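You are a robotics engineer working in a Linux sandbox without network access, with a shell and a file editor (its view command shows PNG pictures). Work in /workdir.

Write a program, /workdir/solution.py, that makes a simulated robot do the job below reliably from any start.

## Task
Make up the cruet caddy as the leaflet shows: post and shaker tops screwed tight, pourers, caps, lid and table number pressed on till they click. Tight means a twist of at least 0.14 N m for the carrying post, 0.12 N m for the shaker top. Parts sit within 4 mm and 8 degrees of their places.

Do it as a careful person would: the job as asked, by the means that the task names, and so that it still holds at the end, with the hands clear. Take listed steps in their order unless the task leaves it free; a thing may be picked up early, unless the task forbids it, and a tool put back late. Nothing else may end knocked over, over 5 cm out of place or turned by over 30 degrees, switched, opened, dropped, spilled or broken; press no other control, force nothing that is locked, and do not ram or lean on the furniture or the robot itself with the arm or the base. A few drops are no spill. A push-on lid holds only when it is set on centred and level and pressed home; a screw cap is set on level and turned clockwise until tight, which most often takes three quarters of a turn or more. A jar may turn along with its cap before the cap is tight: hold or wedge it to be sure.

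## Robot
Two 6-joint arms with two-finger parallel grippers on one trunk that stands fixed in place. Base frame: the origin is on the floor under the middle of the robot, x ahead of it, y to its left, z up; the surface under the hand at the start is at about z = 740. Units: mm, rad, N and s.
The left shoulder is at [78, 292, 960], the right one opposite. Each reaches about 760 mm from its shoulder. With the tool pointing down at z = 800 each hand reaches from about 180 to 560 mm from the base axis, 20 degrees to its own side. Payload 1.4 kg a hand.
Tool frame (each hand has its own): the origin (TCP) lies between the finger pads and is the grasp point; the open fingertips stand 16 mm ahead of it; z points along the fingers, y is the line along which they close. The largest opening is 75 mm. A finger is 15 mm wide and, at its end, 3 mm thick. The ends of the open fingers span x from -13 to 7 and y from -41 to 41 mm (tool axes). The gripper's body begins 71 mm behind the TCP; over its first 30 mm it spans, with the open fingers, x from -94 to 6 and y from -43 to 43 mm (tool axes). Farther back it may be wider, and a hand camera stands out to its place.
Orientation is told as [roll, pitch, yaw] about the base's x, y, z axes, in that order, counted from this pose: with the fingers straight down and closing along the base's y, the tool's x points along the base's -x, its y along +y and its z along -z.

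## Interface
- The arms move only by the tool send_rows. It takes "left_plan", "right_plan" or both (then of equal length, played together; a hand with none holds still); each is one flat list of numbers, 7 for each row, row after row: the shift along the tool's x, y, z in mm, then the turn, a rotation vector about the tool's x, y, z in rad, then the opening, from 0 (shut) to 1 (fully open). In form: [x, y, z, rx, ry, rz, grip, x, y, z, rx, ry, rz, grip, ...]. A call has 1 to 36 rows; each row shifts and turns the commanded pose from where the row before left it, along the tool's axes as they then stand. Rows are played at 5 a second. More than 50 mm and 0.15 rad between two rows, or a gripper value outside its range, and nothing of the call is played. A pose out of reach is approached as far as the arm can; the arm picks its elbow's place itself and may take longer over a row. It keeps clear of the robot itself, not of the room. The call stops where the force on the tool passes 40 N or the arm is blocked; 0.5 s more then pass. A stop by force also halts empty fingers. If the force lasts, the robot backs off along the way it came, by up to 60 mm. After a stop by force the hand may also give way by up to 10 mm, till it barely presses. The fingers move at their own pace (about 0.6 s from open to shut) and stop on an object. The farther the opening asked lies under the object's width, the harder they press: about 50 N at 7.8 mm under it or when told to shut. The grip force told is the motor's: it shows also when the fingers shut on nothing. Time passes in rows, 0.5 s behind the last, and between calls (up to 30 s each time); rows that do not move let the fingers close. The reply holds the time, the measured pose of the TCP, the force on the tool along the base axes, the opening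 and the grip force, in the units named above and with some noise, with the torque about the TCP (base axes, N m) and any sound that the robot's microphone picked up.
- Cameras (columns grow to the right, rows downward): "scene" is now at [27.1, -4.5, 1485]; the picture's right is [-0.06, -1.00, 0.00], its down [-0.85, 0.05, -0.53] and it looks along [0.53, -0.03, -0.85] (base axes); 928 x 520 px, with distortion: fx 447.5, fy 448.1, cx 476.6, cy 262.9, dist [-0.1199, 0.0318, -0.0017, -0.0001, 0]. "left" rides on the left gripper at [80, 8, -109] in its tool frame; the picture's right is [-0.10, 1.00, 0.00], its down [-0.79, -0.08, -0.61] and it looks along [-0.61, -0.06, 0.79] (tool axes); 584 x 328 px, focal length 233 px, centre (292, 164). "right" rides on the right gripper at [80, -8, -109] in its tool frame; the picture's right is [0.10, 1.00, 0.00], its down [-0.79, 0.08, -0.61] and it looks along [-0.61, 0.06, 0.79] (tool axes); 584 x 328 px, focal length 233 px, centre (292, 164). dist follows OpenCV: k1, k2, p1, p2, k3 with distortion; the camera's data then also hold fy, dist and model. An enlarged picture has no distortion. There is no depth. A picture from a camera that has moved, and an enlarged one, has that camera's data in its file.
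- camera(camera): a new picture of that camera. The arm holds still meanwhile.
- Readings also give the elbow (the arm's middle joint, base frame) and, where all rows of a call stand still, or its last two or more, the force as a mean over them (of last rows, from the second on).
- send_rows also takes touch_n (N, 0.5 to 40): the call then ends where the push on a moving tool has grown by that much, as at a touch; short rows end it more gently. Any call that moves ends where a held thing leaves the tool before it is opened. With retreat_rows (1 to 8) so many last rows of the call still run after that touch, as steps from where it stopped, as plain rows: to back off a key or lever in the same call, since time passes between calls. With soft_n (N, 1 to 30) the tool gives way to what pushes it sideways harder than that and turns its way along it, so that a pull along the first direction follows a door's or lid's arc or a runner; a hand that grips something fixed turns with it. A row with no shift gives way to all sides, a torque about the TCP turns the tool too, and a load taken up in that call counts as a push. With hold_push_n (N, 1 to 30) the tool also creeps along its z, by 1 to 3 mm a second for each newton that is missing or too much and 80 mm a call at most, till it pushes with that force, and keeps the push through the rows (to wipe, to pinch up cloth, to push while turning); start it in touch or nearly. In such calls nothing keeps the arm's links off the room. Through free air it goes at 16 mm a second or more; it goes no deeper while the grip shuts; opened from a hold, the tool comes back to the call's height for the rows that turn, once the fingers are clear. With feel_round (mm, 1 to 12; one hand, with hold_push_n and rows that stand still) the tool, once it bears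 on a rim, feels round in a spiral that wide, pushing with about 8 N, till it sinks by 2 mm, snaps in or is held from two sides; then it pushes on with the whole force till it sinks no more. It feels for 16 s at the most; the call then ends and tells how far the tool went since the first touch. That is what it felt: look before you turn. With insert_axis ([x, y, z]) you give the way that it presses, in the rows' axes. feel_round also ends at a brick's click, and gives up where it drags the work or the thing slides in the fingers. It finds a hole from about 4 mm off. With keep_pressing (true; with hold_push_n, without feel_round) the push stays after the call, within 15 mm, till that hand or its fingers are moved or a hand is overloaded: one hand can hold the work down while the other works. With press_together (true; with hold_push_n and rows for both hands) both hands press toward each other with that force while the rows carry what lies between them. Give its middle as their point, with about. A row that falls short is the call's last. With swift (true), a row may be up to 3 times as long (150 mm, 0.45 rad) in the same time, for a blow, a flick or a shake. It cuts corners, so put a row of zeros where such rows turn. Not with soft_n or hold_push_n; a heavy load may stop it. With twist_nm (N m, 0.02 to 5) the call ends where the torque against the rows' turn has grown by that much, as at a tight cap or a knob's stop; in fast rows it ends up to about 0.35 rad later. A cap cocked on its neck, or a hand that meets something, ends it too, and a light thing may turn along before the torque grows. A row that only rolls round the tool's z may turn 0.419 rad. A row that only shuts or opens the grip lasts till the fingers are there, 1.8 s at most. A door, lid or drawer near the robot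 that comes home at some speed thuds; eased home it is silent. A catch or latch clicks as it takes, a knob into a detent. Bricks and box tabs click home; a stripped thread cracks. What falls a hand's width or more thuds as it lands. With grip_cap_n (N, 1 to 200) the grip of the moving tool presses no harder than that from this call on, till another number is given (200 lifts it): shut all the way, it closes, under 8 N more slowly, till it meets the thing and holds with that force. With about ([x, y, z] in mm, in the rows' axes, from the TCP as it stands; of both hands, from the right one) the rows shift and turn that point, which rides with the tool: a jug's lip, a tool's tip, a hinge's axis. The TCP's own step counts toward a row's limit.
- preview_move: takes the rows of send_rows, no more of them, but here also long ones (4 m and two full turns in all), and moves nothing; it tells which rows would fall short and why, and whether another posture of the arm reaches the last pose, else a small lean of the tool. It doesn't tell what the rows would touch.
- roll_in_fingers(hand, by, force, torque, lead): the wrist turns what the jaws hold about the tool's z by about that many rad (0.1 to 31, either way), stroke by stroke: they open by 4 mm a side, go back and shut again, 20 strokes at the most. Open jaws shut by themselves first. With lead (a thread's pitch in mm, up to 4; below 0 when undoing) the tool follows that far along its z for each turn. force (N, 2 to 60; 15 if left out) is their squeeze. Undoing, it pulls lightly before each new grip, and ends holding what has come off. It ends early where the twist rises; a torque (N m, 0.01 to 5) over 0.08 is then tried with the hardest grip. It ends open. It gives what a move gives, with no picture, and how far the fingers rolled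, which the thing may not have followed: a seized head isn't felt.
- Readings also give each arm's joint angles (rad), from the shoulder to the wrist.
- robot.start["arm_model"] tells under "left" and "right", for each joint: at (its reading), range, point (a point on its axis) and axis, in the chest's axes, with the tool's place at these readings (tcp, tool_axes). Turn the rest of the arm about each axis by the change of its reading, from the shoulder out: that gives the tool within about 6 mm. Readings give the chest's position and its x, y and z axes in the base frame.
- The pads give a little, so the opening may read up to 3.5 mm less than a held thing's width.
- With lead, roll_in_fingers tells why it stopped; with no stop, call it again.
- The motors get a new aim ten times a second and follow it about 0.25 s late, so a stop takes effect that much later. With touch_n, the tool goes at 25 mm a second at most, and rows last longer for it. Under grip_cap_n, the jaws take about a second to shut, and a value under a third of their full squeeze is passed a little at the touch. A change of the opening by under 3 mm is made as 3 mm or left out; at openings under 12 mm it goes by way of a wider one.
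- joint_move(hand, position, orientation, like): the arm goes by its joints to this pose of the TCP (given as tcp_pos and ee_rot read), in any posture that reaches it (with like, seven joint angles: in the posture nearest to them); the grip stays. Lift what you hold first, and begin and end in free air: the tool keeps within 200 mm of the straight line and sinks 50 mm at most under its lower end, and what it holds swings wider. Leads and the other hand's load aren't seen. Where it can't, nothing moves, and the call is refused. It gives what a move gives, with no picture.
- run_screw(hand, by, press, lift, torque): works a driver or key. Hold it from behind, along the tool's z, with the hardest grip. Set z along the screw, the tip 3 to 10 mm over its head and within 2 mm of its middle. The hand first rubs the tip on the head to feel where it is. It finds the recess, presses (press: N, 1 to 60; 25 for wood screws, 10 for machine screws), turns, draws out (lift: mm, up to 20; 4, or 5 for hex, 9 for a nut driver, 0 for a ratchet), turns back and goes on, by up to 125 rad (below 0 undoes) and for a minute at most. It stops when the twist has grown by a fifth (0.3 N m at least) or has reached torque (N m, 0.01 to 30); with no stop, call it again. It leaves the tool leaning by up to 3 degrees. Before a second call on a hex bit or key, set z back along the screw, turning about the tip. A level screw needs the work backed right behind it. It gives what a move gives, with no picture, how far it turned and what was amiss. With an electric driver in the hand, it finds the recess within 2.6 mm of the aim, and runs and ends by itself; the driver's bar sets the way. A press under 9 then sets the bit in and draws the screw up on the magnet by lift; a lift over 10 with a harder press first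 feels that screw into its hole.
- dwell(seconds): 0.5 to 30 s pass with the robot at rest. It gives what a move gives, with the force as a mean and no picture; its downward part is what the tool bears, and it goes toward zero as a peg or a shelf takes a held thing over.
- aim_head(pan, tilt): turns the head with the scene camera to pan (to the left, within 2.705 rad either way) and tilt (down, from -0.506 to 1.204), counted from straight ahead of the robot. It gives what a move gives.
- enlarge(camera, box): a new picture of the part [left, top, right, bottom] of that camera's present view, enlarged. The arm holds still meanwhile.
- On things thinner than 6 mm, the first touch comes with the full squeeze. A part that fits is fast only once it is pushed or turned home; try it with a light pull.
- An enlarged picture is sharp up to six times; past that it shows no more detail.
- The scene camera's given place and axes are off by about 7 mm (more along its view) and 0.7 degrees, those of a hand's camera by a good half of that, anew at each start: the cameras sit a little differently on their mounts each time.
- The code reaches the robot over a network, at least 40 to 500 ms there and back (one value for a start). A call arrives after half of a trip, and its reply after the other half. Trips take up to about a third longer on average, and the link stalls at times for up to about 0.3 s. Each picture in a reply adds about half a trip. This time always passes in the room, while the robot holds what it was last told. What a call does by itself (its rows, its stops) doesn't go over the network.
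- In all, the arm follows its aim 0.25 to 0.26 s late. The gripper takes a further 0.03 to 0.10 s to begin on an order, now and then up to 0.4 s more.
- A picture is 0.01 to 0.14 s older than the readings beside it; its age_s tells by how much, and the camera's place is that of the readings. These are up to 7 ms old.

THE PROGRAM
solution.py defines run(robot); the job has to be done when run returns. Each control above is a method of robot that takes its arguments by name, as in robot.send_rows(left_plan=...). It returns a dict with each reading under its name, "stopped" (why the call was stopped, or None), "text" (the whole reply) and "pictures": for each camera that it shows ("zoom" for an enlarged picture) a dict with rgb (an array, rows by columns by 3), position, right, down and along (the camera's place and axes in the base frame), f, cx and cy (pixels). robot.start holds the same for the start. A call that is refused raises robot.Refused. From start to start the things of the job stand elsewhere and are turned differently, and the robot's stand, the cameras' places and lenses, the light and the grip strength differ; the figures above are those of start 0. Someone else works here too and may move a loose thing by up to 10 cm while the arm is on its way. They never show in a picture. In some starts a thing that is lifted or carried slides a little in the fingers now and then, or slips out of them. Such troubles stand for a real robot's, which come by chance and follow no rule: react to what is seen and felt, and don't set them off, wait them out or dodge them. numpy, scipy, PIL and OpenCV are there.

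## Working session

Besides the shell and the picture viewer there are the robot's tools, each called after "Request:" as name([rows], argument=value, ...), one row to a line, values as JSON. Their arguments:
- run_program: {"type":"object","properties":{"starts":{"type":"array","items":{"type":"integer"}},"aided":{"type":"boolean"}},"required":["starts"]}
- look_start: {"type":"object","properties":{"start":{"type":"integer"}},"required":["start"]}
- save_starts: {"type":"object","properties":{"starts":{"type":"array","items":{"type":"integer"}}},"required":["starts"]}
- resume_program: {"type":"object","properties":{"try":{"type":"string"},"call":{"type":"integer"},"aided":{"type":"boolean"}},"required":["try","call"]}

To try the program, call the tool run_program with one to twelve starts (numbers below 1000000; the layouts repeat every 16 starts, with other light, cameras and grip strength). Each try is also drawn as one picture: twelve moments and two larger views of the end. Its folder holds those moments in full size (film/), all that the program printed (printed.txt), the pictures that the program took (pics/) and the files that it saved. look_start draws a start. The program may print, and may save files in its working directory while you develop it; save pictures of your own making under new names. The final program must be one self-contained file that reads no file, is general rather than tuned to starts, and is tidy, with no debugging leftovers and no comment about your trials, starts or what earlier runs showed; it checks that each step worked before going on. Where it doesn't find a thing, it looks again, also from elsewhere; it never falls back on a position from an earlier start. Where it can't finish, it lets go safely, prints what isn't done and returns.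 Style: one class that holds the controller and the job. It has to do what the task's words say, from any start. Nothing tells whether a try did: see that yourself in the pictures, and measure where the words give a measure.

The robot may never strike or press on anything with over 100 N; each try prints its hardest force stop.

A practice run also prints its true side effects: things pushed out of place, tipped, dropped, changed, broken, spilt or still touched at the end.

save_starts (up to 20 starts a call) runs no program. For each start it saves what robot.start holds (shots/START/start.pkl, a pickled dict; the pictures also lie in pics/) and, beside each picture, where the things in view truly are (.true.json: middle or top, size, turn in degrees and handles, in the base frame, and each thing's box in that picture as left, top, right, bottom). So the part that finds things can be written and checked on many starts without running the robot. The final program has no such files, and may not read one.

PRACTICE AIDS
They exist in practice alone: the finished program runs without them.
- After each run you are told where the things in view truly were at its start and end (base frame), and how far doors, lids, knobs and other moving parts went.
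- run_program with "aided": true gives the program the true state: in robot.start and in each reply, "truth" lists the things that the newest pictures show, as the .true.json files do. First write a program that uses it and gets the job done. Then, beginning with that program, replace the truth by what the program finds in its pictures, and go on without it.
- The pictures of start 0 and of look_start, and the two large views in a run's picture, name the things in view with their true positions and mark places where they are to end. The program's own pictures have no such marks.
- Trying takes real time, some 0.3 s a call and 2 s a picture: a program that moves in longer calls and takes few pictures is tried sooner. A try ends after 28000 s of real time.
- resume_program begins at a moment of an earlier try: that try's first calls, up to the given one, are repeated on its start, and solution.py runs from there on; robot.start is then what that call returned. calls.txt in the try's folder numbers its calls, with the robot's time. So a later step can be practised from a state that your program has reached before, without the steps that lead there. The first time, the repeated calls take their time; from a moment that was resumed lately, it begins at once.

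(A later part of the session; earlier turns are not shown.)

```bash
cd /workdir && cat src/a_head.py src/b_shapes.py src/b_table.py
```

```text
"""Makes up the cruet caddy in the order of its leaflet, with two soft arms and three cameras."""
from itertools import product
from types import SimpleNamespace as Record

import cv2
import numpy as np
from scipy.ndimage import gaussian_filter1d, maximum_filter, minimum_filter
from scipy.sparse.csgraph import dijkstra
from scipy.spatial import ConvexHull
from scipy.spatial.transform import Rotation

# ---------------------------------------------------------------------------------------------
# Poses: 4 x 4 matrices, in mm and rad. Most functions also take stacks of them.
# ---------------------------------------------------------------------------------------------
TABLE = 740.0
X, Y, Z = np.eye(3)
DEG = np.pi / 180
DOWN = np.diag([-1.0, 1.0, -1.0, 1.0])


def unit(v):
    return v / np.maximum(np.linalg.norm(v, axis=-1, keepdims=True), 1e-9)


def shift(v):
    v = np.asarray(v, float)
    pose = np.broadcast_to(np.eye(4), v.shape[:-1] + (4, 4)).copy()
    pose[..., :3, 3] = v
    return pose


def turn(axis, angle=1.0):
    v = np.asarray(axis, float) * np.asarray(angle, float)[..., None]
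    pose = shift(np.zeros(v.shape))
    pose[..., :3, :3] = Rotation.from_rotvec(v.reshape(-1, 3)).as_matrix().reshape(v.shape + (3,))
    return pose


def inverse(pose):
    back = pose.copy()
    back[..., :3, :3] = np.swapaxes(pose[..., :3, :3], -1, -2)
    back[..., :3, 3] = -np.einsum("...ji,...j->...i", pose[..., :3, :3], pose[..., :3, 3])
    return back


def carry(pose, points):
    """Points of a pose's own frame, told in the outer frame."""
    points = np.asarray(points, float)
    moved = points @ np.swapaxes(pose[..., :3, :3], -1, -2)
    return moved + (pose[..., None, :3, 3] if points.ndim > 1 else pose[..., :3, 3])


def nudged(pose, step):
    """The pose shifted by step[:3] and turned about its own origin by step[3:], in outer axes."""
    moved = turn(step[..., 3:]) @ pose
    moved[..., :3, 3] = pose[..., :3, 3] + step[..., :3]
    return moved


def step_between(start, end):
    """The step for which nudged(start, step) is end."""
    spin = end[..., :3, :3] @ np.swapaxes(start[..., :3, :3], -1, -2)
    spin = Rotation.from_matrix(spin.reshape(-1, 3, 3)).as_rotvec().reshape(spin.shape[:-1])
    return np.concatenate([end[..., :3, 3] - start[..., :3, 3], spin], -1)


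def angle_between(a, b):
    return np.arccos(np.clip(np.sum(unit(a) * unit(b), -1), -1, 1))


def heading(v):
    return np.arctan2(v[..., 1], v[..., 0])


def wrapped(angle, period=2 * np.pi):
    return (angle + period / 2) % period - period / 2


def lever(start, end):
    """Maps a step of one pose to the step of another that is fixed to it."""
    matrix = np.eye(6)
    matrix[:3, 3:] = np.cross(np.eye(3), end[:3, 3] - start[:3, 3]).T
    return matrix


def in_axes(pose):
    """Maps a step told in a pose's own axes to the outer axes."""
    return np.kron(np.eye(2), pose[:3, :3])


def spread(shifts, turns, axes=np.eye(4)):
    """Covariance of a step, from its deviations in mm and degrees along the given axes."""
    sigma = np.concatenate([np.broadcast_to(shifts, 3), np.broadcast_to(turns, 3) * DEG])
    return in_axes(axes) @ np.diag(sigma ** 2) @ in_axes(axes).T


def changed(record, **fields):
    return Record(**{**vars(record), **fields})


# ---------------------------------------------------------------------------------------------
# The parts. Each has its origin in the middle of its underside and z up, as it stands at the end.
# ---------------------------------------------------------------------------------------------
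FILLET = 2.0


def box_corners(low, high):
    return np.array([(x, y, z) for x in (low[0], high[0]) for y in (low[1], high[1])
                     for z in (low[2], high[2])], float)


def box_lines(low, high):
    corners = box_corners(low, high)
    return [(corners[i], corners[i | bit]) for i in range(8) for bit in (1, 2, 4) if not i & bit]


def level_frame(x, y, z, length, width):
    lines = box_lines((x - length / 2, y - width / 2, z), (x + length / 2, y + width / 2, z + 1))
    return [(start, end) for start, end in lines if start[2] == end[2] == z]


def centred_box(length, width, height):
    return (-length / 2, -width / 2, 0), (length / 2, width / 2, height)


def make_shape(profile=(), creases=(), boxes=(), hulls=(), rings=(), lines=(), colour=None, spots=None):
    """A profile of (radius, height) turned about z, boxes and convex hulls, and the edges that show.

    Creases are circles round z, rings level circles elsewhere; spots are points that show the colour.
    """
    profile = np.array(profile, float).reshape(-1, 2)
    solids = [box_corners(*box) for box in boxes] + [np.array(hull, float) for hull in hulls]
    rim = np.concatenate(solids + [np.c_[profile[:, :1] * way[:2], profile[:, 1]] for way in (X, -X, Y, -Y)])
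    middle = (rim.min(0) + rim.max(0)) / 2
    circle = turn(Z, np.arange(16) * np.pi / 8)[:, :3, 0]
    drums = [np.concatenate([radius * circle + z * Z for radius, z in ends]) for ends in zip(profile, profile[1:])]
    return Record(
        cones=np.hstack([profile[:-1], profile[1:]]), boxes=np.array(boxes, float),
        hulls=[np.unique(ConvexHull(solid).equations.round(6), axis=0) for solid in solids],
        rings=[(0, 0, z, radius) for radius, z in creases] + list(rings),
        lines=[np.array(line, float) for line in lines], fillets=[], colour=colour, spots=spots, rim=rim, skin=solids + drums,
        middle=middle, radius=np.linalg.norm(rim - middle, axis=1).max(), height=rim[:, 2].max())


def turned_shape(profile, creases, colour, coloured, stripes=()):
    """A turned part; creases are indices of its profile, coloured is (radius, from, to)."""
    radius, low, high = coloured
    spots = [(radius * np.cos(2.4 * i), radius * np.sin(2.4 * i), z) for i, z in enumerate(np.linspace(low, high, 24))]
    stripes = [(np.max(profile, 0)[0] + 0.2, z) for z in stripes]
    return make_shape(profile, [profile[i] for i in creases] + stripes, colour=colour, spots=np.array(spots))


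def rounded(shape):
    """A box shape with its edges rounded; each fillet tells the ends of its axis and the normals of its faces."""
    (low, high), = shape.boxes
    fillets = [(start, end, *(np.sign(start - shape.middle)[:, None] * np.eye(3))[start == end])
               for start, end in box_lines(low + FILLET, high - FILLET)]
    core = make_shape(hulls=[[fillet[end] + FILLET * face for fillet in fillets for end in (0, 1) for face in fillet[2:]]])
    return changed(shape, lines=shape.lines[12:], fillets=fillets, hulls=core.hulls)


def box_shape(size, colour, lines=(), coloured=None, **more):
    box = centred_box(*size)
    low, high = np.array(coloured or box, float)
    spots = low + (high - low) * (0.1 + 0.8 * (np.outer(np.arange(48) + 0.5, [1 / 48, 0.618, 0.755]) % 1))
    return make_shape(boxes=[box], lines=box_lines(*box) + list(lines), colour=colour, spots=spots, **more)


BLOCK_TOP = 30.0
CRUET = [(0, 0), (22.5, 0), (24.2, 2.3), (24.2, 66), (22.4, 75.4), (18.4, 82), (14.5, 88.4), (11.8, 95),
         (11.4, 108.3), (12.3, 109.3), (12.3, 111.1), (11.4, 112.1), (8, 112.1), (8, 90), (0, 90)]
CRUET_STRIPES = (34.1, 36.1, 56.3, 58.3)
SHAKER = [(0, 0), (16.5, 0), (18.05, 2.1), (18.05, 46), (17, 49.4), (13.6, 49.4), (13.6, 62.3), (11.4, 62.3),
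          (11.4, 56), (0, 56)]
SHAKER_STRIPES = (24.2, 25.5, 42.7, 44)
SHAPES = {
    "block": box_shape((240, 164, BLOCK_TOP), "wood",
                       level_frame(-57.2, 61, BLOCK_TOP, 88, 24.6) + level_frame(57.6, 61, BLOCK_TOP, 92, 6),
                       rings=[(-75, 8, BLOCK_TOP, 25.6), (75, 8, BLOCK_TOP, 25.6), (-75, -54, BLOCK_TOP, 19.2),
                              (75, -54, BLOCK_TOP, 19.2), (0, -54, BLOCK_TOP, 17.2)]),
    "stand": box_shape((160, 80, 20), "white", level_frame(0, 0, 2, 160, 80),
                       rings=[(-50, 0, 20, 8.15), (0, 0, 20, 8.15), (55, 0, 20, 13.7)]),
    "holder": box_shape((100, 44, 22), "wood"),
    "leaflet": box_shape((424, 4, 300), "white", coloured=((-210, -2, 0), (210, 2, 30))),
    "menu": box_shape((89.4, 3.6, 124.8), "red", [((-44.7, y, 99.7), (44.7, y, 99.7)) for y in (-1.8, 1.8)],
                      ((-44.7, -1.8, 100), (44.7, 1.8, 124.8))),
    "napkins": rounded(box_shape((85, 22, 85), "white", [line for y in (-11, 11) for size in (73, 75) for line in carry(
        shift([0, y, 42.5]) @ turn(X, np.pi / 2), level_frame(0, 0, 0, size, size))])),
    "oil": turned_shape(CRUET, (2, 10, 12), "green", (14, 10, 80), CRUET_STRIPES),
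    "vinegar": turned_shape(CRUET, (2, 10, 12), "red", (14, 10, 80), CRUET_STRIPES),
    "salt": turned_shape(SHAKER, (2, 6, 7), "white", (11, 5, 50), SHAKER_STRIPES),
    "pepper": turned_shape(SHAKER, (2, 6, 7), "black", (11, 5, 50), SHAKER_STRIPES),
    "pot": turned_shape([(0, 0), (14.5, 0), (16, 2.6), (16, 45), (13, 45), (13, 54), (10.9, 54), (10, 54), (10, 68),
                         (0, 68)], (2, 3, 5), "yellow", (10, 5, 38), (21.8, 23, 38.5, 39.8)),
    "lid": turned_shape([(0, 0), (16, 0), (16, 25.6), (15.1, 25.6), (15.1, 29), (8, 30.5), (0, 31)], (1, 2, 4),
                        "blue", (10, 5, 27)),
    "top": turned_shape([(0, 0), (17.45, 0), (17.45, 12.2), (15.95, 15.9), (8, 17.8), (1, 18.3), (0, 18.3)],
                        (1, 2, 3, 5), "steel", (8, 14, 17)),
    "number": turned_shape([(0, 0), (16.1, 0), (16.1, 21.6), (13, 24.6), (0, 24.6)], (1, 2, 3), "white", (9, 15, 24)),
    "post": turned_shape([(0, 0), (12.5, 0), (12.5, 13), (6, 13.5), (6, 101), (7, 101), (13.95, 108), (13.95, 133),
                          (10.4, 137.7), (3.5, 137.7), (3.5, 148), (0, 148)], (1, 2, 6, 7, 10), "wood", (8, 112, 134)),
    "pourer": turned_shape([(0, 0), (6.5, 0), (7.5, 1), (7.5, 10.5), (11.5, 10.5), (11.5, 20.2), (10.2, 21.4),
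                            (4.4, 21.4), (3.05, 31.2), (2.75, 50.5), (0, 50.5)], (2, 4, 5, 9), "wood", (4, 1, 9)),
    "cap": turned_shape([(0, 0), (3.3, 0), (6.55, 0), (7.15, 0.6), (7.15, 16), (4.9, 18), (0, 18)], (1, 3, 4, 5), "black",
                        (4, 3, 15), (10.9,)),
}

# Brightness, redness and blueness against the table, as logarithms of ratios, and their tolerances.
COLOURS = {
    "wood": ((-0.35, 0.21, -0.29), (0.35, 0.08, 0.1)), "green": ((-0.62, -0.4, -0.58), (0.35, 0.15, 0.2)),
    "red": ((-0.75, 0.87, 0.1), (0.45, 0.25, 0.13)), "white": ((0.25, -0.02, 0.07), (0.18, 0.06, 0.07)),
    "black": ((-1.03, 0, 0.1), (0.3, 0.08, 0.1)), "yellow": ((-0.45, 0.2, -1.1), (0.3, 0.1, 0.35)),
    "steel": ((-0.2, 0, 0.03), (0.2, 0.05, 0.06)), "blue": ((-0.5, -0.48, 0.71), (0.35, 0.2, 0.25)),
}

# Where a part may be gripped: at which height, how far behind the fingertips, and how little that is liked.
CRUET_GRIPS = (60, 14, 0), (50, 14, 0.5), (104.5, 8, 5)
SHAKER_GRIPS = (39, 10, 0), (34, 10, 0.5)
GRIPS = {
    "oil": CRUET_GRIPS, "vinegar": CRUET_GRIPS, "salt": SHAKER_GRIPS, "pepper": SHAKER_GRIPS,
    "pot": ((37, 10, 0), (33, 10, 0.5)), "lid": ((18, 10, 0), (22, 10, 0.5)), "top": ((12.5, 7, 0),),
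    "number": ((13, 9, 0), (16, 9, 0.5)), "post": ((123, 13, 0),), "pourer": ((16, 7, 0), (41, 7, 3)),
    "cap": ((10, 7, 0), (5, 7, 2), (14, 7, 2)), "menu": ((108, 14, 0), (90, 14, 0.5)), "napkins": ((70, 14, 0), (58, 14, 0.5)),
}
# How a part may wait on the table, standing (False) or lying (True), if not just standing.
RESTS = {"menu": (), "post": (), "pourer": (True,), "cap": (False, True)}

# The leaflet's steps, and for each part: what it sits on, where, and how deep it goes in. The heights
# of the screwed parts are those before screwing.
STEPS = (("post",), ("number",), ("menu", "napkins"), ("oil", "vinegar"), ("pourer 1", "pourer 2"), ("cap 1", "cap 2"),
         ("salt", "pot", "pepper"), ("top 1", "top 2"), ("lid",))
SEATS = {
    "post": ("block", (0, 8, 34), 8), "number": ("post", (0, 0, 136.6), 11.4),
    "menu": ("block", (57.6, 61, 12), 18), "napkins": ("block", (-57.0, 61, 12), 18),
    "oil": ("block", (-75, 8, 12), 18), "vinegar": ("block", (75, 8, 12), 18),
    "pourer 1": ("oil", (0, 0, 100.5), 11.5), "pourer 2": ("vinegar", (0, 0, 100.5), 11.5),
    "cap 1": ("pourer 1", (0, 0, 40), 10.5), "cap 2": ("pourer 2", (0, 0, 40), 10.5),
    "salt": ("block", (-75, -54, 12), 18), "pot": ("block", (0, -54, 12), 18), "pepper": ("block", (75, -54, 12), 18),
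    "top 1": ("salt", (0, 0, 56), 6.3), "top 2": ("pepper", (0, 0, 56), 6.3), "lid": ("pot", (0, 0, 45), 23),
}
# Screwed parts: the thread's pitch and length.
THREADS = {"post": (1.0, 4.0), "top": (3.0, 6.0)}
# Pressed parts: the push that the grip can give them, and the height and opening for a push with the fingertips.
PRESSES = {"number": (20, 24.6, 0), "pourer": (8, 21.4, 13), "cap": (8, 18, 0), "lid": (20, 31, 0)}
# What stands at a fixed place on another thing at first.
PARTNERS = {"post": ("stand", (55, 0, 4)), "holder": ("menu", (0, 0, -4))}
# Where a part is tried till it goes in: along the way in which its place is most in doubt, and across it.
PECKS = ((0, 0), (0, 0), (1.5, 0), (-1.5, 0), (0, 1.3), (0, -1.3), (1.8, 1.4), (-1.8, -1.4), (1.8, -1.4), (-1.8, 1.4),
         (3.2, 0), (-3.2, 0))
```

```bash
cd /workdir && cat src/c_vision.py
```

```text
# ---------------------------------------------------------------------------------------------
# Seeing: the outline of a known shape is laid over a picture and moved till it meets the edges.
# ---------------------------------------------------------------------------------------------
def camera_pose(picture):
    pose = shift(picture["position"])
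    pose[:3, :3] = Rotation.from_matrix(np.transpose([picture[axis] for axis in ("right", "down", "along")])).as_matrix()
    return pose


def plain_view(camera, picture):
    """A picture's lens and its place as given; the pose is the place as far as it is known."""
    rgb = picture["rgb"].astype(np.float32)
    return Record(camera=camera, rgb=rgb, size=np.array(rgb.shape[1::-1]), f=picture["f"], levels={},
                  centre=np.array([picture["cx"], picture["cy"]]), bulge=np.array(picture.get("dist", (0, 0)))[:2],
                  given=camera_pose(picture), pose=camera_pose(picture),
                  faint=2.0 + 0.6 * np.median(np.abs(rgb[2:] - rgb[:-2]).mean(-1)))


def raw_pixels(view, points):
    """Where points lie in a camera's whole view, with its distortion, or else on its border."""
    flat = np.clip((project(view, points)[0] - view.centre) / view.f, -1.5, 1.5)
    squares = np.sum(flat ** 2, -1, keepdims=True)
    return np.clip(flat * (1 + view.bulge[0] * squares + view.bulge[1] * squares ** 2) * view.f + view.centre, 0, view.size)


def box_round(view, points, most):
    """The part of a camera's whole view that shows the points, enlarged so many times at most."""
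    pixels = raw_pixels(view, points)
    size = view.size * np.clip(np.max((np.ptp(pixels, axis=0) + 8) / view.size), 1 / most, 1)
    low = np.clip((pixels.min(0) + pixels.max(0) - size) / 2, 0, view.size - size)
    return np.r_[low, np.minimum(low + size, view.size)].tolist()


def lens_matrix(view):
    """Maps a direction in the base frame to its pixel, counted as OpenCV does."""
    return np.array([[view.f, 0, view.centre[0] - 0.5], [0, view.f, view.centre[1] - 0.5], Z]) @ view.given[:3, :3].T


def pieced(tiles, whole, points, zoom):
    """One view of the points, made of enlarged tiles of a camera's whole view."""
    pixels = project(whole, points)[0] * zoom
    size = np.ptp(pixels, axis=0).astype(int)
    view = changed(whole, f=whole.f * zoom, centre=whole.centre * zoom - pixels.min(0), size=size, levels={},
                   faint=np.median([tile.faint for tile in tiles]))
    total = np.zeros((size[1], size[0], 4), np.float32)
    for tile in tiles:
        weight = np.outer(*[np.minimum(np.arange(count), np.arange(count)[::-1]) + 0.01 for count in tile.size[::-1]])
        layers = np.dstack([tile.rgb * weight[..., None], weight]).astype(np.float32)
        total += cv2.warpPerspective(layers, lens_matrix(view) @ np.linalg.inv(lens_matrix(tile)), tuple(size.tolist()))
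    view.rgb = total[..., :3] / np.maximum(total[..., 3:], 1e-6)
    return view


def project(view, points):
    """Pixels and depths of points in a view, whose pose has the axes right, down and along."""
    local = carry(inverse(view.pose), points)
    depth = np.maximum(local[..., 2], 1.0)
    return local[..., :2] / depth[..., None] * view.f + view.centre, depth


def in_frame(view, pixels, border=3):
    return np.all((pixels >= border) & (pixels < view.size - 1 - border), -1)


def on_level(view, pixels, height):
    """Where the rays through these pixels meet a level plane."""
    flat = (np.asarray(pixels, float) - view.centre) / view.f
    rays = np.concatenate([flat, np.ones(flat.shape[:-1] + (1,))], -1) @ view.pose[:3, :3].T
    length = (height - view.pose[2, 3]) / np.minimum(rays[..., 2:], -1e-3)
    return view.pose[:3, 3] + rays * length


def outline(shape, eye, pitch):
    """Points on a shape's creases and limbs as seen from eye, and their directions."""
    points, tangents = [], []
    for x, y, z, radius in shape.rings:
        angle = np.linspace(0, 2 * np.pi, max(8, int(2 * np.pi * radius / pitch)), endpoint=False)
        radial = np.stack([np.cos(angle), np.sin(angle), 0 * angle], -1)
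        points.append([x, y, z] + radius * radial)
        tangents.append(np.cross(Z, radial))
    lines = list(shape.lines)
    for r0, z0, r1, z1 in shape.cones[shape.cones[:, 3] > shape.cones[:, 1]]:
        cosine = (r0 + (r1 - r0) / (z1 - z0) * (eye[2] - z0)) / max(np.hypot(*eye[:2]), 1e-6)
        if abs(cosine) < 1:
            for angle in heading(eye) + np.arccos(cosine) * np.array([-1, 1]):
                radial = np.array([np.cos(angle), np.sin(angle), 0])
                lines.append((r0 * radial + z0 * Z, r1 * radial + z1 * Z))
    for start, end, one, other in shape.fillets:
        facing = np.array([one, other]) @ (eye - start) > FILLET
        outward = unit(one + other) if facing.all() else unit(np.cross(end - start, eye - start))
        lines += [np.array([start, end]) + FILLET * outward * np.sign(outward @ (one + other))] * int(facing.any())
    for start, end in lines:
        count = max(1, int(np.linalg.norm(end - start) / pitch))
        points.append(start + np.outer((np.arange(count) + 0.5) / count, end - start))
        tangents.append(np.tile(unit(end - start), (count, 1)))
    return np.concatenate(points), np.concatenate(tangents)


def hidden_by(thing, points, eye, grow=0.0):
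    """Which points the thing, made larger by grow, hides from the eye."""
    if hasattr(thing, "balls"):
        ways, offsets = unit(eye - points), thing.balls[:, :3] - points[:, None]
        along = np.clip(np.einsum("pbi,pi->pb", offsets, ways), 0, np.linalg.norm(eye - points, axis=1)[:, None])
        return np.any(np.linalg.norm(offsets - along[..., None] * ways[:, None], axis=-1) < thing.balls[:, 3] + grow, 1)
    to_local = inverse(thing.pose)
    start = carry(to_local, points)
    way = unit(carry(to_local, eye) - start)
    hidden = np.zeros(len(points), bool)
    along = np.sum((thing.shape.middle - start) * way, -1)
    miss = np.linalg.norm(start + way * np.maximum(along, 0)[:, None] - thing.shape.middle, axis=-1)
    near = miss < thing.shape.radius + grow
    if not near.any():
        return hidden
    start, way, hit = start[near], way[near], np.zeros(near.sum(), bool)
    with np.errstate(divide="ignore", invalid="ignore"):
        for planes in thing.shape.hulls:
            rate = way @ planes[:, :3].T
            depth = -(start @ planes[:, :3].T + planes[:, 3] + 0.3 - grow) / rate
            enter = np.where(rate < 0, depth, 0).max(-1)
            leave = np.where(rate >= 0, depth, 1e9).min(-1)
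            hit |= leave > np.maximum(enter, 0)
        if len(thing.shape.cones):
            r0, z0, r1, z1 = thing.shape.cones.T
            (x, y, z), (dx, dy, dz) = start.T[..., None], way.T[..., None]
            slope = (r1 - r0) / np.where(z1 == z0, 1, z1 - z0)
            radius = r0 + slope * (z - z0) + np.sign(z1 - z0) * (grow - 0.2)
            a = dx ** 2 + dy ** 2 - (slope * dz) ** 2
            b = x * dx + y * dy - radius * slope * dz
            root = np.sqrt(b ** 2 - a * (x ** 2 + y ** 2 - radius ** 2))
            for t in ((-b - root) / a, (-b + root) / a):
                hit |= ((t > 0.7) & ((z + t * dz - z0) * (z + t * dz - z1) < 0)).any(-1)
            t = (z0 - z) / dz
            radius = np.hypot(x + t * dx, y + t * dy)
            hit |= ((z1 == z0) & (t > 0.7) & ((radius - r0) * (radius - r1) < 0)).any(-1)
    hidden[near] = hit
    return hidden


def in_sight(view, points, blockers):
    pixels, depth = project(view, points)
    seen = in_frame(view, pixels) & (depth > 20)
    for thing in blockers:
        if seen.any():
            seen[seen] = ~hidden_by(thing, points[seen], view.pose[:3, 3], 1.5)
    return seen


def contour(view, thing, blockers=(), spacing=4.0):
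    """The visible outline of a thing: points in its own frame, their pixels and pixel normals."""
    eye = view.pose[:3, 3]
    distance = np.linalg.norm(carry(thing.pose, thing.shape.middle) - eye)
    pitch = max(spacing * distance / view.f, thing.shape.radius / 40)
    local, tangents = outline(thing.shape, carry(inverse(thing.pose), eye), pitch)
    points = carry(thing.pose, local)
    seen = in_sight(view, points, [other for other in blockers if other.name != thing.name])
    seen[seen] = ~hidden_by(thing, points[seen], eye)
    pixels = project(view, points[seen])[0]
    along = unit(project(view, carry(thing.pose, (local + 0.1 * tangents)[seen]))[0] - pixels)
    return local[seen], pixels, along[:, ::-1] * [1, -1]


def edges_across(view, pixels, normals, reach):
    """Offsets and strengths (0 to 1) of the clearest edges along each normal."""
    offsets = np.arange(-reach - 3, reach + 3.1, 0.5)
    profile = 0
    for side in (-2.4, -1.2, 0, 1.2, 2.4):
        line = pixels + side * normals[:, ::-1] * [1, -1]
        grid = (line[:, None] + offsets[:, None] * normals[:, None] - 0.5).astype(np.float32)
        profile = profile + cv2.remap(view.rgb, grid, None, cv2.INTER_LINEAR, borderMode=cv2.BORDER_REPLICATE) / 5
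    slope = np.linalg.norm(2 * gaussian_filter1d(profile, 1.6, axis=1, order=1), axis=-1)[:, 5:-5]
    left, middle, right = slope[:, :-2], slope[:, 1:-1], slope[:, 2:]
    peaks = np.where((middle > left) & (middle >= right), middle, 0)
    place = offsets[6:-6] + 0.25 * (right - left) / np.maximum(2 * middle - left - right, 1e-6)
    best = np.argsort(-peaks, axis=1)[:, :5]
    strength = np.take_along_axis(peaks, best, 1) ** 2
    return np.take_along_axis(place, best, 1), strength / (strength + view.faint ** 2)


def pixel_slopes(view, thing, points, directions):
    """How far the points' pixels move along the directions, for each part of a step of the thing."""
    pixels, depth = project(view, points)
    sideways = np.sum(directions * (pixels - view.centre), -1, keepdims=True) / view.f
    across = np.hstack([directions, -sideways]) @ view.pose[:3, :3].T * (view.f / depth)[:, None]
    return np.hstack([across, np.cross(points - thing.pose[:3, 3], across)])


def fit(view, thing, blockers, guess, reach):
    """Moves a thing from a guessed pose, within its spread, till its outline meets the edges.

    The copy that comes back tells how much of the outline was in sight (seen) and found (support),
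    how unlikely the move is (surprise), and the picture's information and pull at that pose.
    """
    moved = changed(thing, pose=guess, support=0.0, surprise=0.0)
    for span in (reach, max(reach / 2, 3), 3):
        local, pixels, normals = contour(view, moved, blockers)
        moved.seen = len(local)
        if moved.seen < 8:
            return changed(moved, support=0.0)
        offsets, strengths = edges_across(view, pixels, normals, np.ceil(span))
        targets = offsets + np.sum(pixels * normals, -1)[:, None]
        for width in np.geomspace(span * 0.7, max(span * 0.25, 0.9), 4):
            points = carry(moved.pose, local)
            pixels, depth = project(view, points)
            misses = targets - np.sum(pixels * normals, -1)[:, None]
            votes = strengths * np.exp(-0.5 * (misses / width) ** 2)
            total = votes.sum(-1)
            miss = np.sum(votes * misses, -1) / (total + 1e-9)
            weight = total / (total + 0.3) / (width ** 2 + (0.4 * view.f / depth) ** 2)
            slopes = pixel_slopes(view, moved, points, normals)
            moved.information = slopes.T @ (slopes * weight[:, None])
            wish = slopes.T @ (weight * miss) + moved.information @ step_between(thing.pose, moved.pose)
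            moved.pull = np.linalg.solve(np.eye(6) + moved.information @ thing.spread, wish)
            moved.pose = nudged(thing.pose, thing.spread @ moved.pull)
    slack = np.hypot(1.0, 0.2 * view.f / depth)[:, None]
    moved.support = float((strengths * np.exp(-0.5 * (misses / slack) ** 2)).max(-1).mean())
    moved.surprise = float(moved.pull @ thing.spread @ moved.pull)
    return moved


def shape_doubt(view, thing):
    """How far off a fit may be because the shape is not exact: mostly along the line of sight."""
    middle = shift(carry(thing.pose, thing.shape.middle))
    ray, radius = middle[:3, 3] - view.pose[:3, 3], thing.shape.radius
    doubt = spread(0.15, 0.15 / radius / DEG)
    doubt[:3, :3] += np.outer(ray, ray) * (0.15 / radius) ** 2
    return lever(middle, thing.pose) @ doubt @ lever(middle, thing.pose).T


def shrunk(view, factor):
    """The view at a smaller size, with maps of how clear an edge is for eight directions of its normal."""
    if factor not in view.levels:
        small = cv2.resize(view.rgb, None, fx=1 / factor, fy=1 / factor, interpolation=cv2.INTER_AREA)
        gx, gy = (cv2.Sobel(cv2.GaussianBlur(small, (0, 0), 0.9), -1, *way, scale=1 / 8) for way in ((1, 0), (0, 1)))
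        xx, xy, yy = (cv2.GaussianBlur(np.einsum("...i,...i", *pair), (0, 0), 0.8) for pair in ((gx, gx), (gx, gy), (gy, gy)))
        maps = (np.maximum(((xx - yy) * cosine + 2 * xy * sine) / (xx + yy + float(view.faint) ** 2), 0)
                for cosine, sine in turn(Z, np.arange(8) * np.pi / 4)[:, :2, 0].tolist())
        view.levels[factor] = changed(
            view, rgb=small, f=view.f / factor, centre=view.centre / factor, size=np.array(small.shape[1::-1]),
            edges=[(255 * cv2.GaussianBlur(aligned ** 2, (0, 0), 0.8)).round().astype(np.uint8) for aligned in maps])
    return view.levels[factor]


def mean_over(maps, layers, pixels, reach):
    """Mean of the maps' values at the pixels, for each shift of them up to reach."""
    total = np.zeros((2 * reach + 1, 2 * reach + 1), np.float32)
    for layer, (u, v) in zip(layers, pixels.astype(int)):
        top, left = max(v - reach, 0), max(u - reach, 0)
        part = maps[layer][top:max(v + reach + 1, 0), left:max(u + reach + 1, 0)]
        row, column = top - v + reach, left - u + reach
        total[row:row + part.shape[0], column:column + part.shape[1]] += part
    return total / max(len(pixels), 1)


def edge_scores(view, pixels, normals, reach):
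    return mean_over(view.edges, np.round(heading(normals) * 8 / np.pi).astype(int) % 8, pixels, reach) / 255


def guesses(view, thing, blockers):
    """Likely poses of a thing within its spread, and how many pixels off they may still be."""
    local, pixels, normals = contour(view, thing, blockers)
    if len(local) < 8:
        return [], 0
    points = carry(thing.pose, local)
    slopes = pixel_slopes(view, thing, points, normals)
    if np.mean(np.sum(slopes @ thing.spread * slopes, -1)) < 1.5 ** 2:
        return [thing.pose], 5
    sliding = pixel_slopes(view, thing, np.tile(points.mean(0), (2, 1)), np.eye(2))
    firmness = np.linalg.inv(sliding @ thing.spread @ sliding.T + 0.01 * np.eye(2))
    gain = thing.spread @ sliding.T @ firmness
    sizes, ways = np.linalg.eigh(thing.spread - gain @ sliding @ thing.spread)
    ways = ways * np.sqrt(np.maximum(sizes, 0))
    _, sizes, mixes = np.linalg.svd(slopes @ ways / np.sqrt(len(local)), full_matrices=False)
    factor = int(np.clip(min(max(sizes[0] / 3, view.f / project(view, points[0])[1] / 1.5), pixels.std(0).max() / 9), 1, 4))
    small = shrunk(view, factor)
    reach = int(min(3.5 / np.sqrt(np.linalg.eigvalsh(firmness)[0]) / factor + 2, 150))
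    shifts = factor * np.stack(np.meshgrid(*[np.arange(-reach, reach + 1)] * 2), -1)
    counts = np.minimum(np.round(1.1 * sizes[:3] / factor), (6, 2, 1)).astype(int)
    found = []
    for amounts in product(*[np.linspace(-2.5, 2.5, 2 * count + 1) if count else [0] for count in counts]):
        if np.dot(amounts, amounts) < 9:
            pose = nudged(thing.pose, ways @ mixes[:3].T @ amounts)
            _, pixels, normals = contour(small, changed(thing, pose=pose), blockers, 3.0)
            score = edge_scores(small, pixels, normals, reach)
            score -= 0.006 * (np.sum(shifts @ firmness * shifts, -1) + np.dot(amounts, amounts))
            peaks = np.where(score == maximum_filter(score, 7), score, -1).ravel()
            found += [(peaks[i], nudged(pose, gain @ shifts.reshape(-1, 2)[i])) for i in np.argsort(-peaks)[:3]]
    found.sort(key=lambda candidate: -candidate[0])
    return [pose for score, pose in found[:4] if score > 0.7 * found[0][0]], 3 + 3 * factor


def find(view, thing, blockers):
    """The best fit of a thing in a view, or None where it is out of sight."""
    poses, reach = guesses(view, thing, blockers)
    fits = [fit(view, thing, blockers, pose, reach) for pose in poses]
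    return max(fits, key=lambda found: found.support - 0.004 * found.surprise, default=None)


def resting(kind, lying=False):
    """How a thing rests on the table, with its middle over the origin."""
    shape = SHAPES[kind]
    if lying:
        return shift((TABLE + shape.rim[:, 0].max()) * Z) @ turn(Y, np.pi / 2) @ shift(-shape.middle)
    return shift((TABLE + 4 * (kind in ("menu", "post"))) * Z) @ turn(X, -0.49 * (kind == "leaflet"))


def sunflower(count, inner, outer):
    """Points spread evenly over a level ring."""
    turns = np.arange(count)
    radii = np.sqrt(np.linspace(inner ** 2, outer ** 2, count))
    return radii[:, None] * np.stack([np.cos(2.4 * turns), np.sin(2.4 * turns), 0 * turns], -1)


def tones(rgb):
    """Brightness, redness and blueness, as logarithms."""
    return np.log(rgb + 6.0) @ np.array([[1 / 3, 1, 0], [1 / 3, -1, -1], [1 / 3, 0, 1]])


def tones_at(view, points, blockers):
    u, v = project(view, points[in_sight(view, points, blockers)])[0].astype(int).T
    return tones(np.mean([view.rgb[v + down, u + right] for down in (-1, 0) for right in (-1, 0)], axis=0))


def table_tone(view, spot, radius, blockers):
    """The table's tone round a spot, or None where too little of the table shows there."""
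    seen = tones_at(view, sunflower(120, radius, radius + 110) + [*spot[:2], TABLE], blockers)
    seen = seen[np.abs(seen[:, 1:] - view.table[1:]).max(1) < 0.045]
    return np.median(seen, axis=0) if len(seen) > 15 else None


def colour_miss(view, thing, blockers):
    """How far a thing's colour, taken against the table round it, is from what it should be; 1 is usual."""
    others = [other for other in blockers if other.name != thing.name]
    seen = tones_at(view, carry(thing.pose, thing.shape.spots), others)
    table = table_tone(view, thing.pose[:3, 3], thing.shape.radius, [*others, thing])
    usual, tolerance = COLOURS[thing.shape.colour]
    return np.inf if table is None or len(seen) < 4 else np.abs((np.median(seen, axis=0) - table - usual) / tolerance).max()


def bare_share(view, thing, blockers):
    """How much of the ground round a thing, or before the leaflet, has the table's colour."""
    if thing.kind == "leaflet":
        middles = carry(thing.pose, np.outer(np.linspace(-190, 190, 8), X)) - 14 * unit(thing.pose[:3, 1] * [1, 1, 0])
    else:
        middles = carry(thing.pose, thing.shape.middle) + SPINS[::4, :3, 0] * (thing.shape.radius + 10)
    patches = [tones_at(view, [*middle[:2], TABLE] + sunflower(16, 0, 9), [*blockers, thing]) for middle in middles]
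    bare = [np.all(np.abs(np.median(patch, axis=0) - view.table) < (0.9, 0.04, 0.04)) for patch in patches if len(patch) > 5]
    return np.mean(bare) if bare else 1.0


def likeness(view, found, blockers):
    """How well a fit stands for a thing on the table: by its edges, its colour and what is round it."""
    shown = found.seen / len(contour(changed(view, centre=view.centre + 5000, size=view.size + 10000), found)[0])
    colour = np.clip(colour_miss(view, found, blockers) - 0.8, 0, 5) * (0.03 if found.kind in ("pourer", "leaflet") else 0.15)
    on_block = carry(found.pose, found.shape.rim)[:, 2].min() > TABLE + BLOCK_TOP / 2
    bare = 0.6 if on_block else bare_share(view, found, blockers)
    return found.support - 0.003 * found.surprise - 0.3 * max(0.7 - shown, 0) - colour - 0.5 * max(0.7 - bare, 0)


def table_grid(pitch):
    return np.array([(x, y, TABLE) for x in range(230, 831, pitch) for y in range(-650, 651, pitch)], float)


def unexplained(view, factor, known):
    """The edge maps and tones of a view at a smaller size, without what the known things account for."""
    small = shrunk(view, factor)
    free = np.ones(small.rgb.shape[:2], np.uint8)
    for thing in known:
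        for part in thing.shape.skin:
            pixels, depth = project(small, carry(thing.pose, part))
            if depth.min() > 20:
                hull = cv2.convexHull(pixels.round().astype(np.int32))
                cv2.fillConvexPoly(free, hull, 0)
                cv2.polylines(free, [hull], True, 0, 2)
    return changed(small, edges=[edges * free for edges in small.edges], free=free)


def candidates(view, thing, spots, cell, blockers):
    """Places round the spots where a resting thing, turned any way, meets edges and its colour; the best first."""
    round_about = is_turned(thing) and abs(thing.pose[2, 2]) > 0.99
    spins = NO_SPIN if round_about else SPINS if thing.kind != "leaflet" else turn(Z, np.arange(-120, -59, 5) * DEG)
    usual, tolerance = COLOURS[thing.shape.colour]
    levels, found = {}, []
    for spot in spots:
        table = table_tone(view, spot, 0, blockers)
        if table is None or thing.kind == "leaflet" and spot[0] < 600:
            continue
        scale = view.f / np.linalg.norm(spot - view.pose[:3, 3])
        factor = int(2 ** np.clip(np.round(np.log2(scale * thing.shape.radius / 20)), 0, 3))
        if factor not in levels:
            levels[factor] = unexplained(view, factor, [other for other in blockers if hasattr(other, "shape")
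                                                        and (other.name != "block" or spot[2] == TABLE)])
        small, reach = levels[factor], int(0.6 * cell * scale / factor) + 1
        anchor, span = project(small, spot)[0], reach + 3 * thing.shape.radius * scale / factor
        low, high = (np.clip(anchor + way * span, 0, small.size).astype(int) for way in (-1, 1))
        crop = np.s_[low[1]:high[1], low[0]:high[0]]
        tint = small.free[crop] / (1 + np.sum(((tones(small.rgb[crop]) - table - usual) / tolerance) ** 4, -1) / 3)
        for spin in spins:
            pose = shift(spot - TABLE * Z) @ spin @ thing.pose
            _, pixels, normals = contour(small, changed(thing, pose=pose), (), 2.5)
            score, count = edge_scores(small, pixels, normals, reach), len(pixels)
            if score.max() < 0.03 and spin[0, 0] == 1:
                break
            pixels = project(small, carry(pose, thing.shape.spots[::2]))[0] - low
            score *= (0.4 + mean_over([tint], np.zeros(len(pixels), int), pixels, reach)) * min(count / 20, 1)
            peaks = np.where(score == maximum_filter(score, 9), score, 0)
            for index in np.argpartition(-peaks.ravel(), 2)[:1 + round_about]:
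                offset = np.array(np.unravel_index(index, score.shape)[::-1]) - reach
                found.append((peaks.flat[index], shift(on_level(small, anchor + offset, spot[2]) - spot) @ pose))
    chosen = []
    for _, pose in sorted(found, key=lambda candidate: -candidate[0])[:200]:
        if len(chosen) < 8 and all(way_length(pose, other) > 12 + 28 * (not round_about) for other in chosen):
            chosen.append(pose)
    return chosen
```

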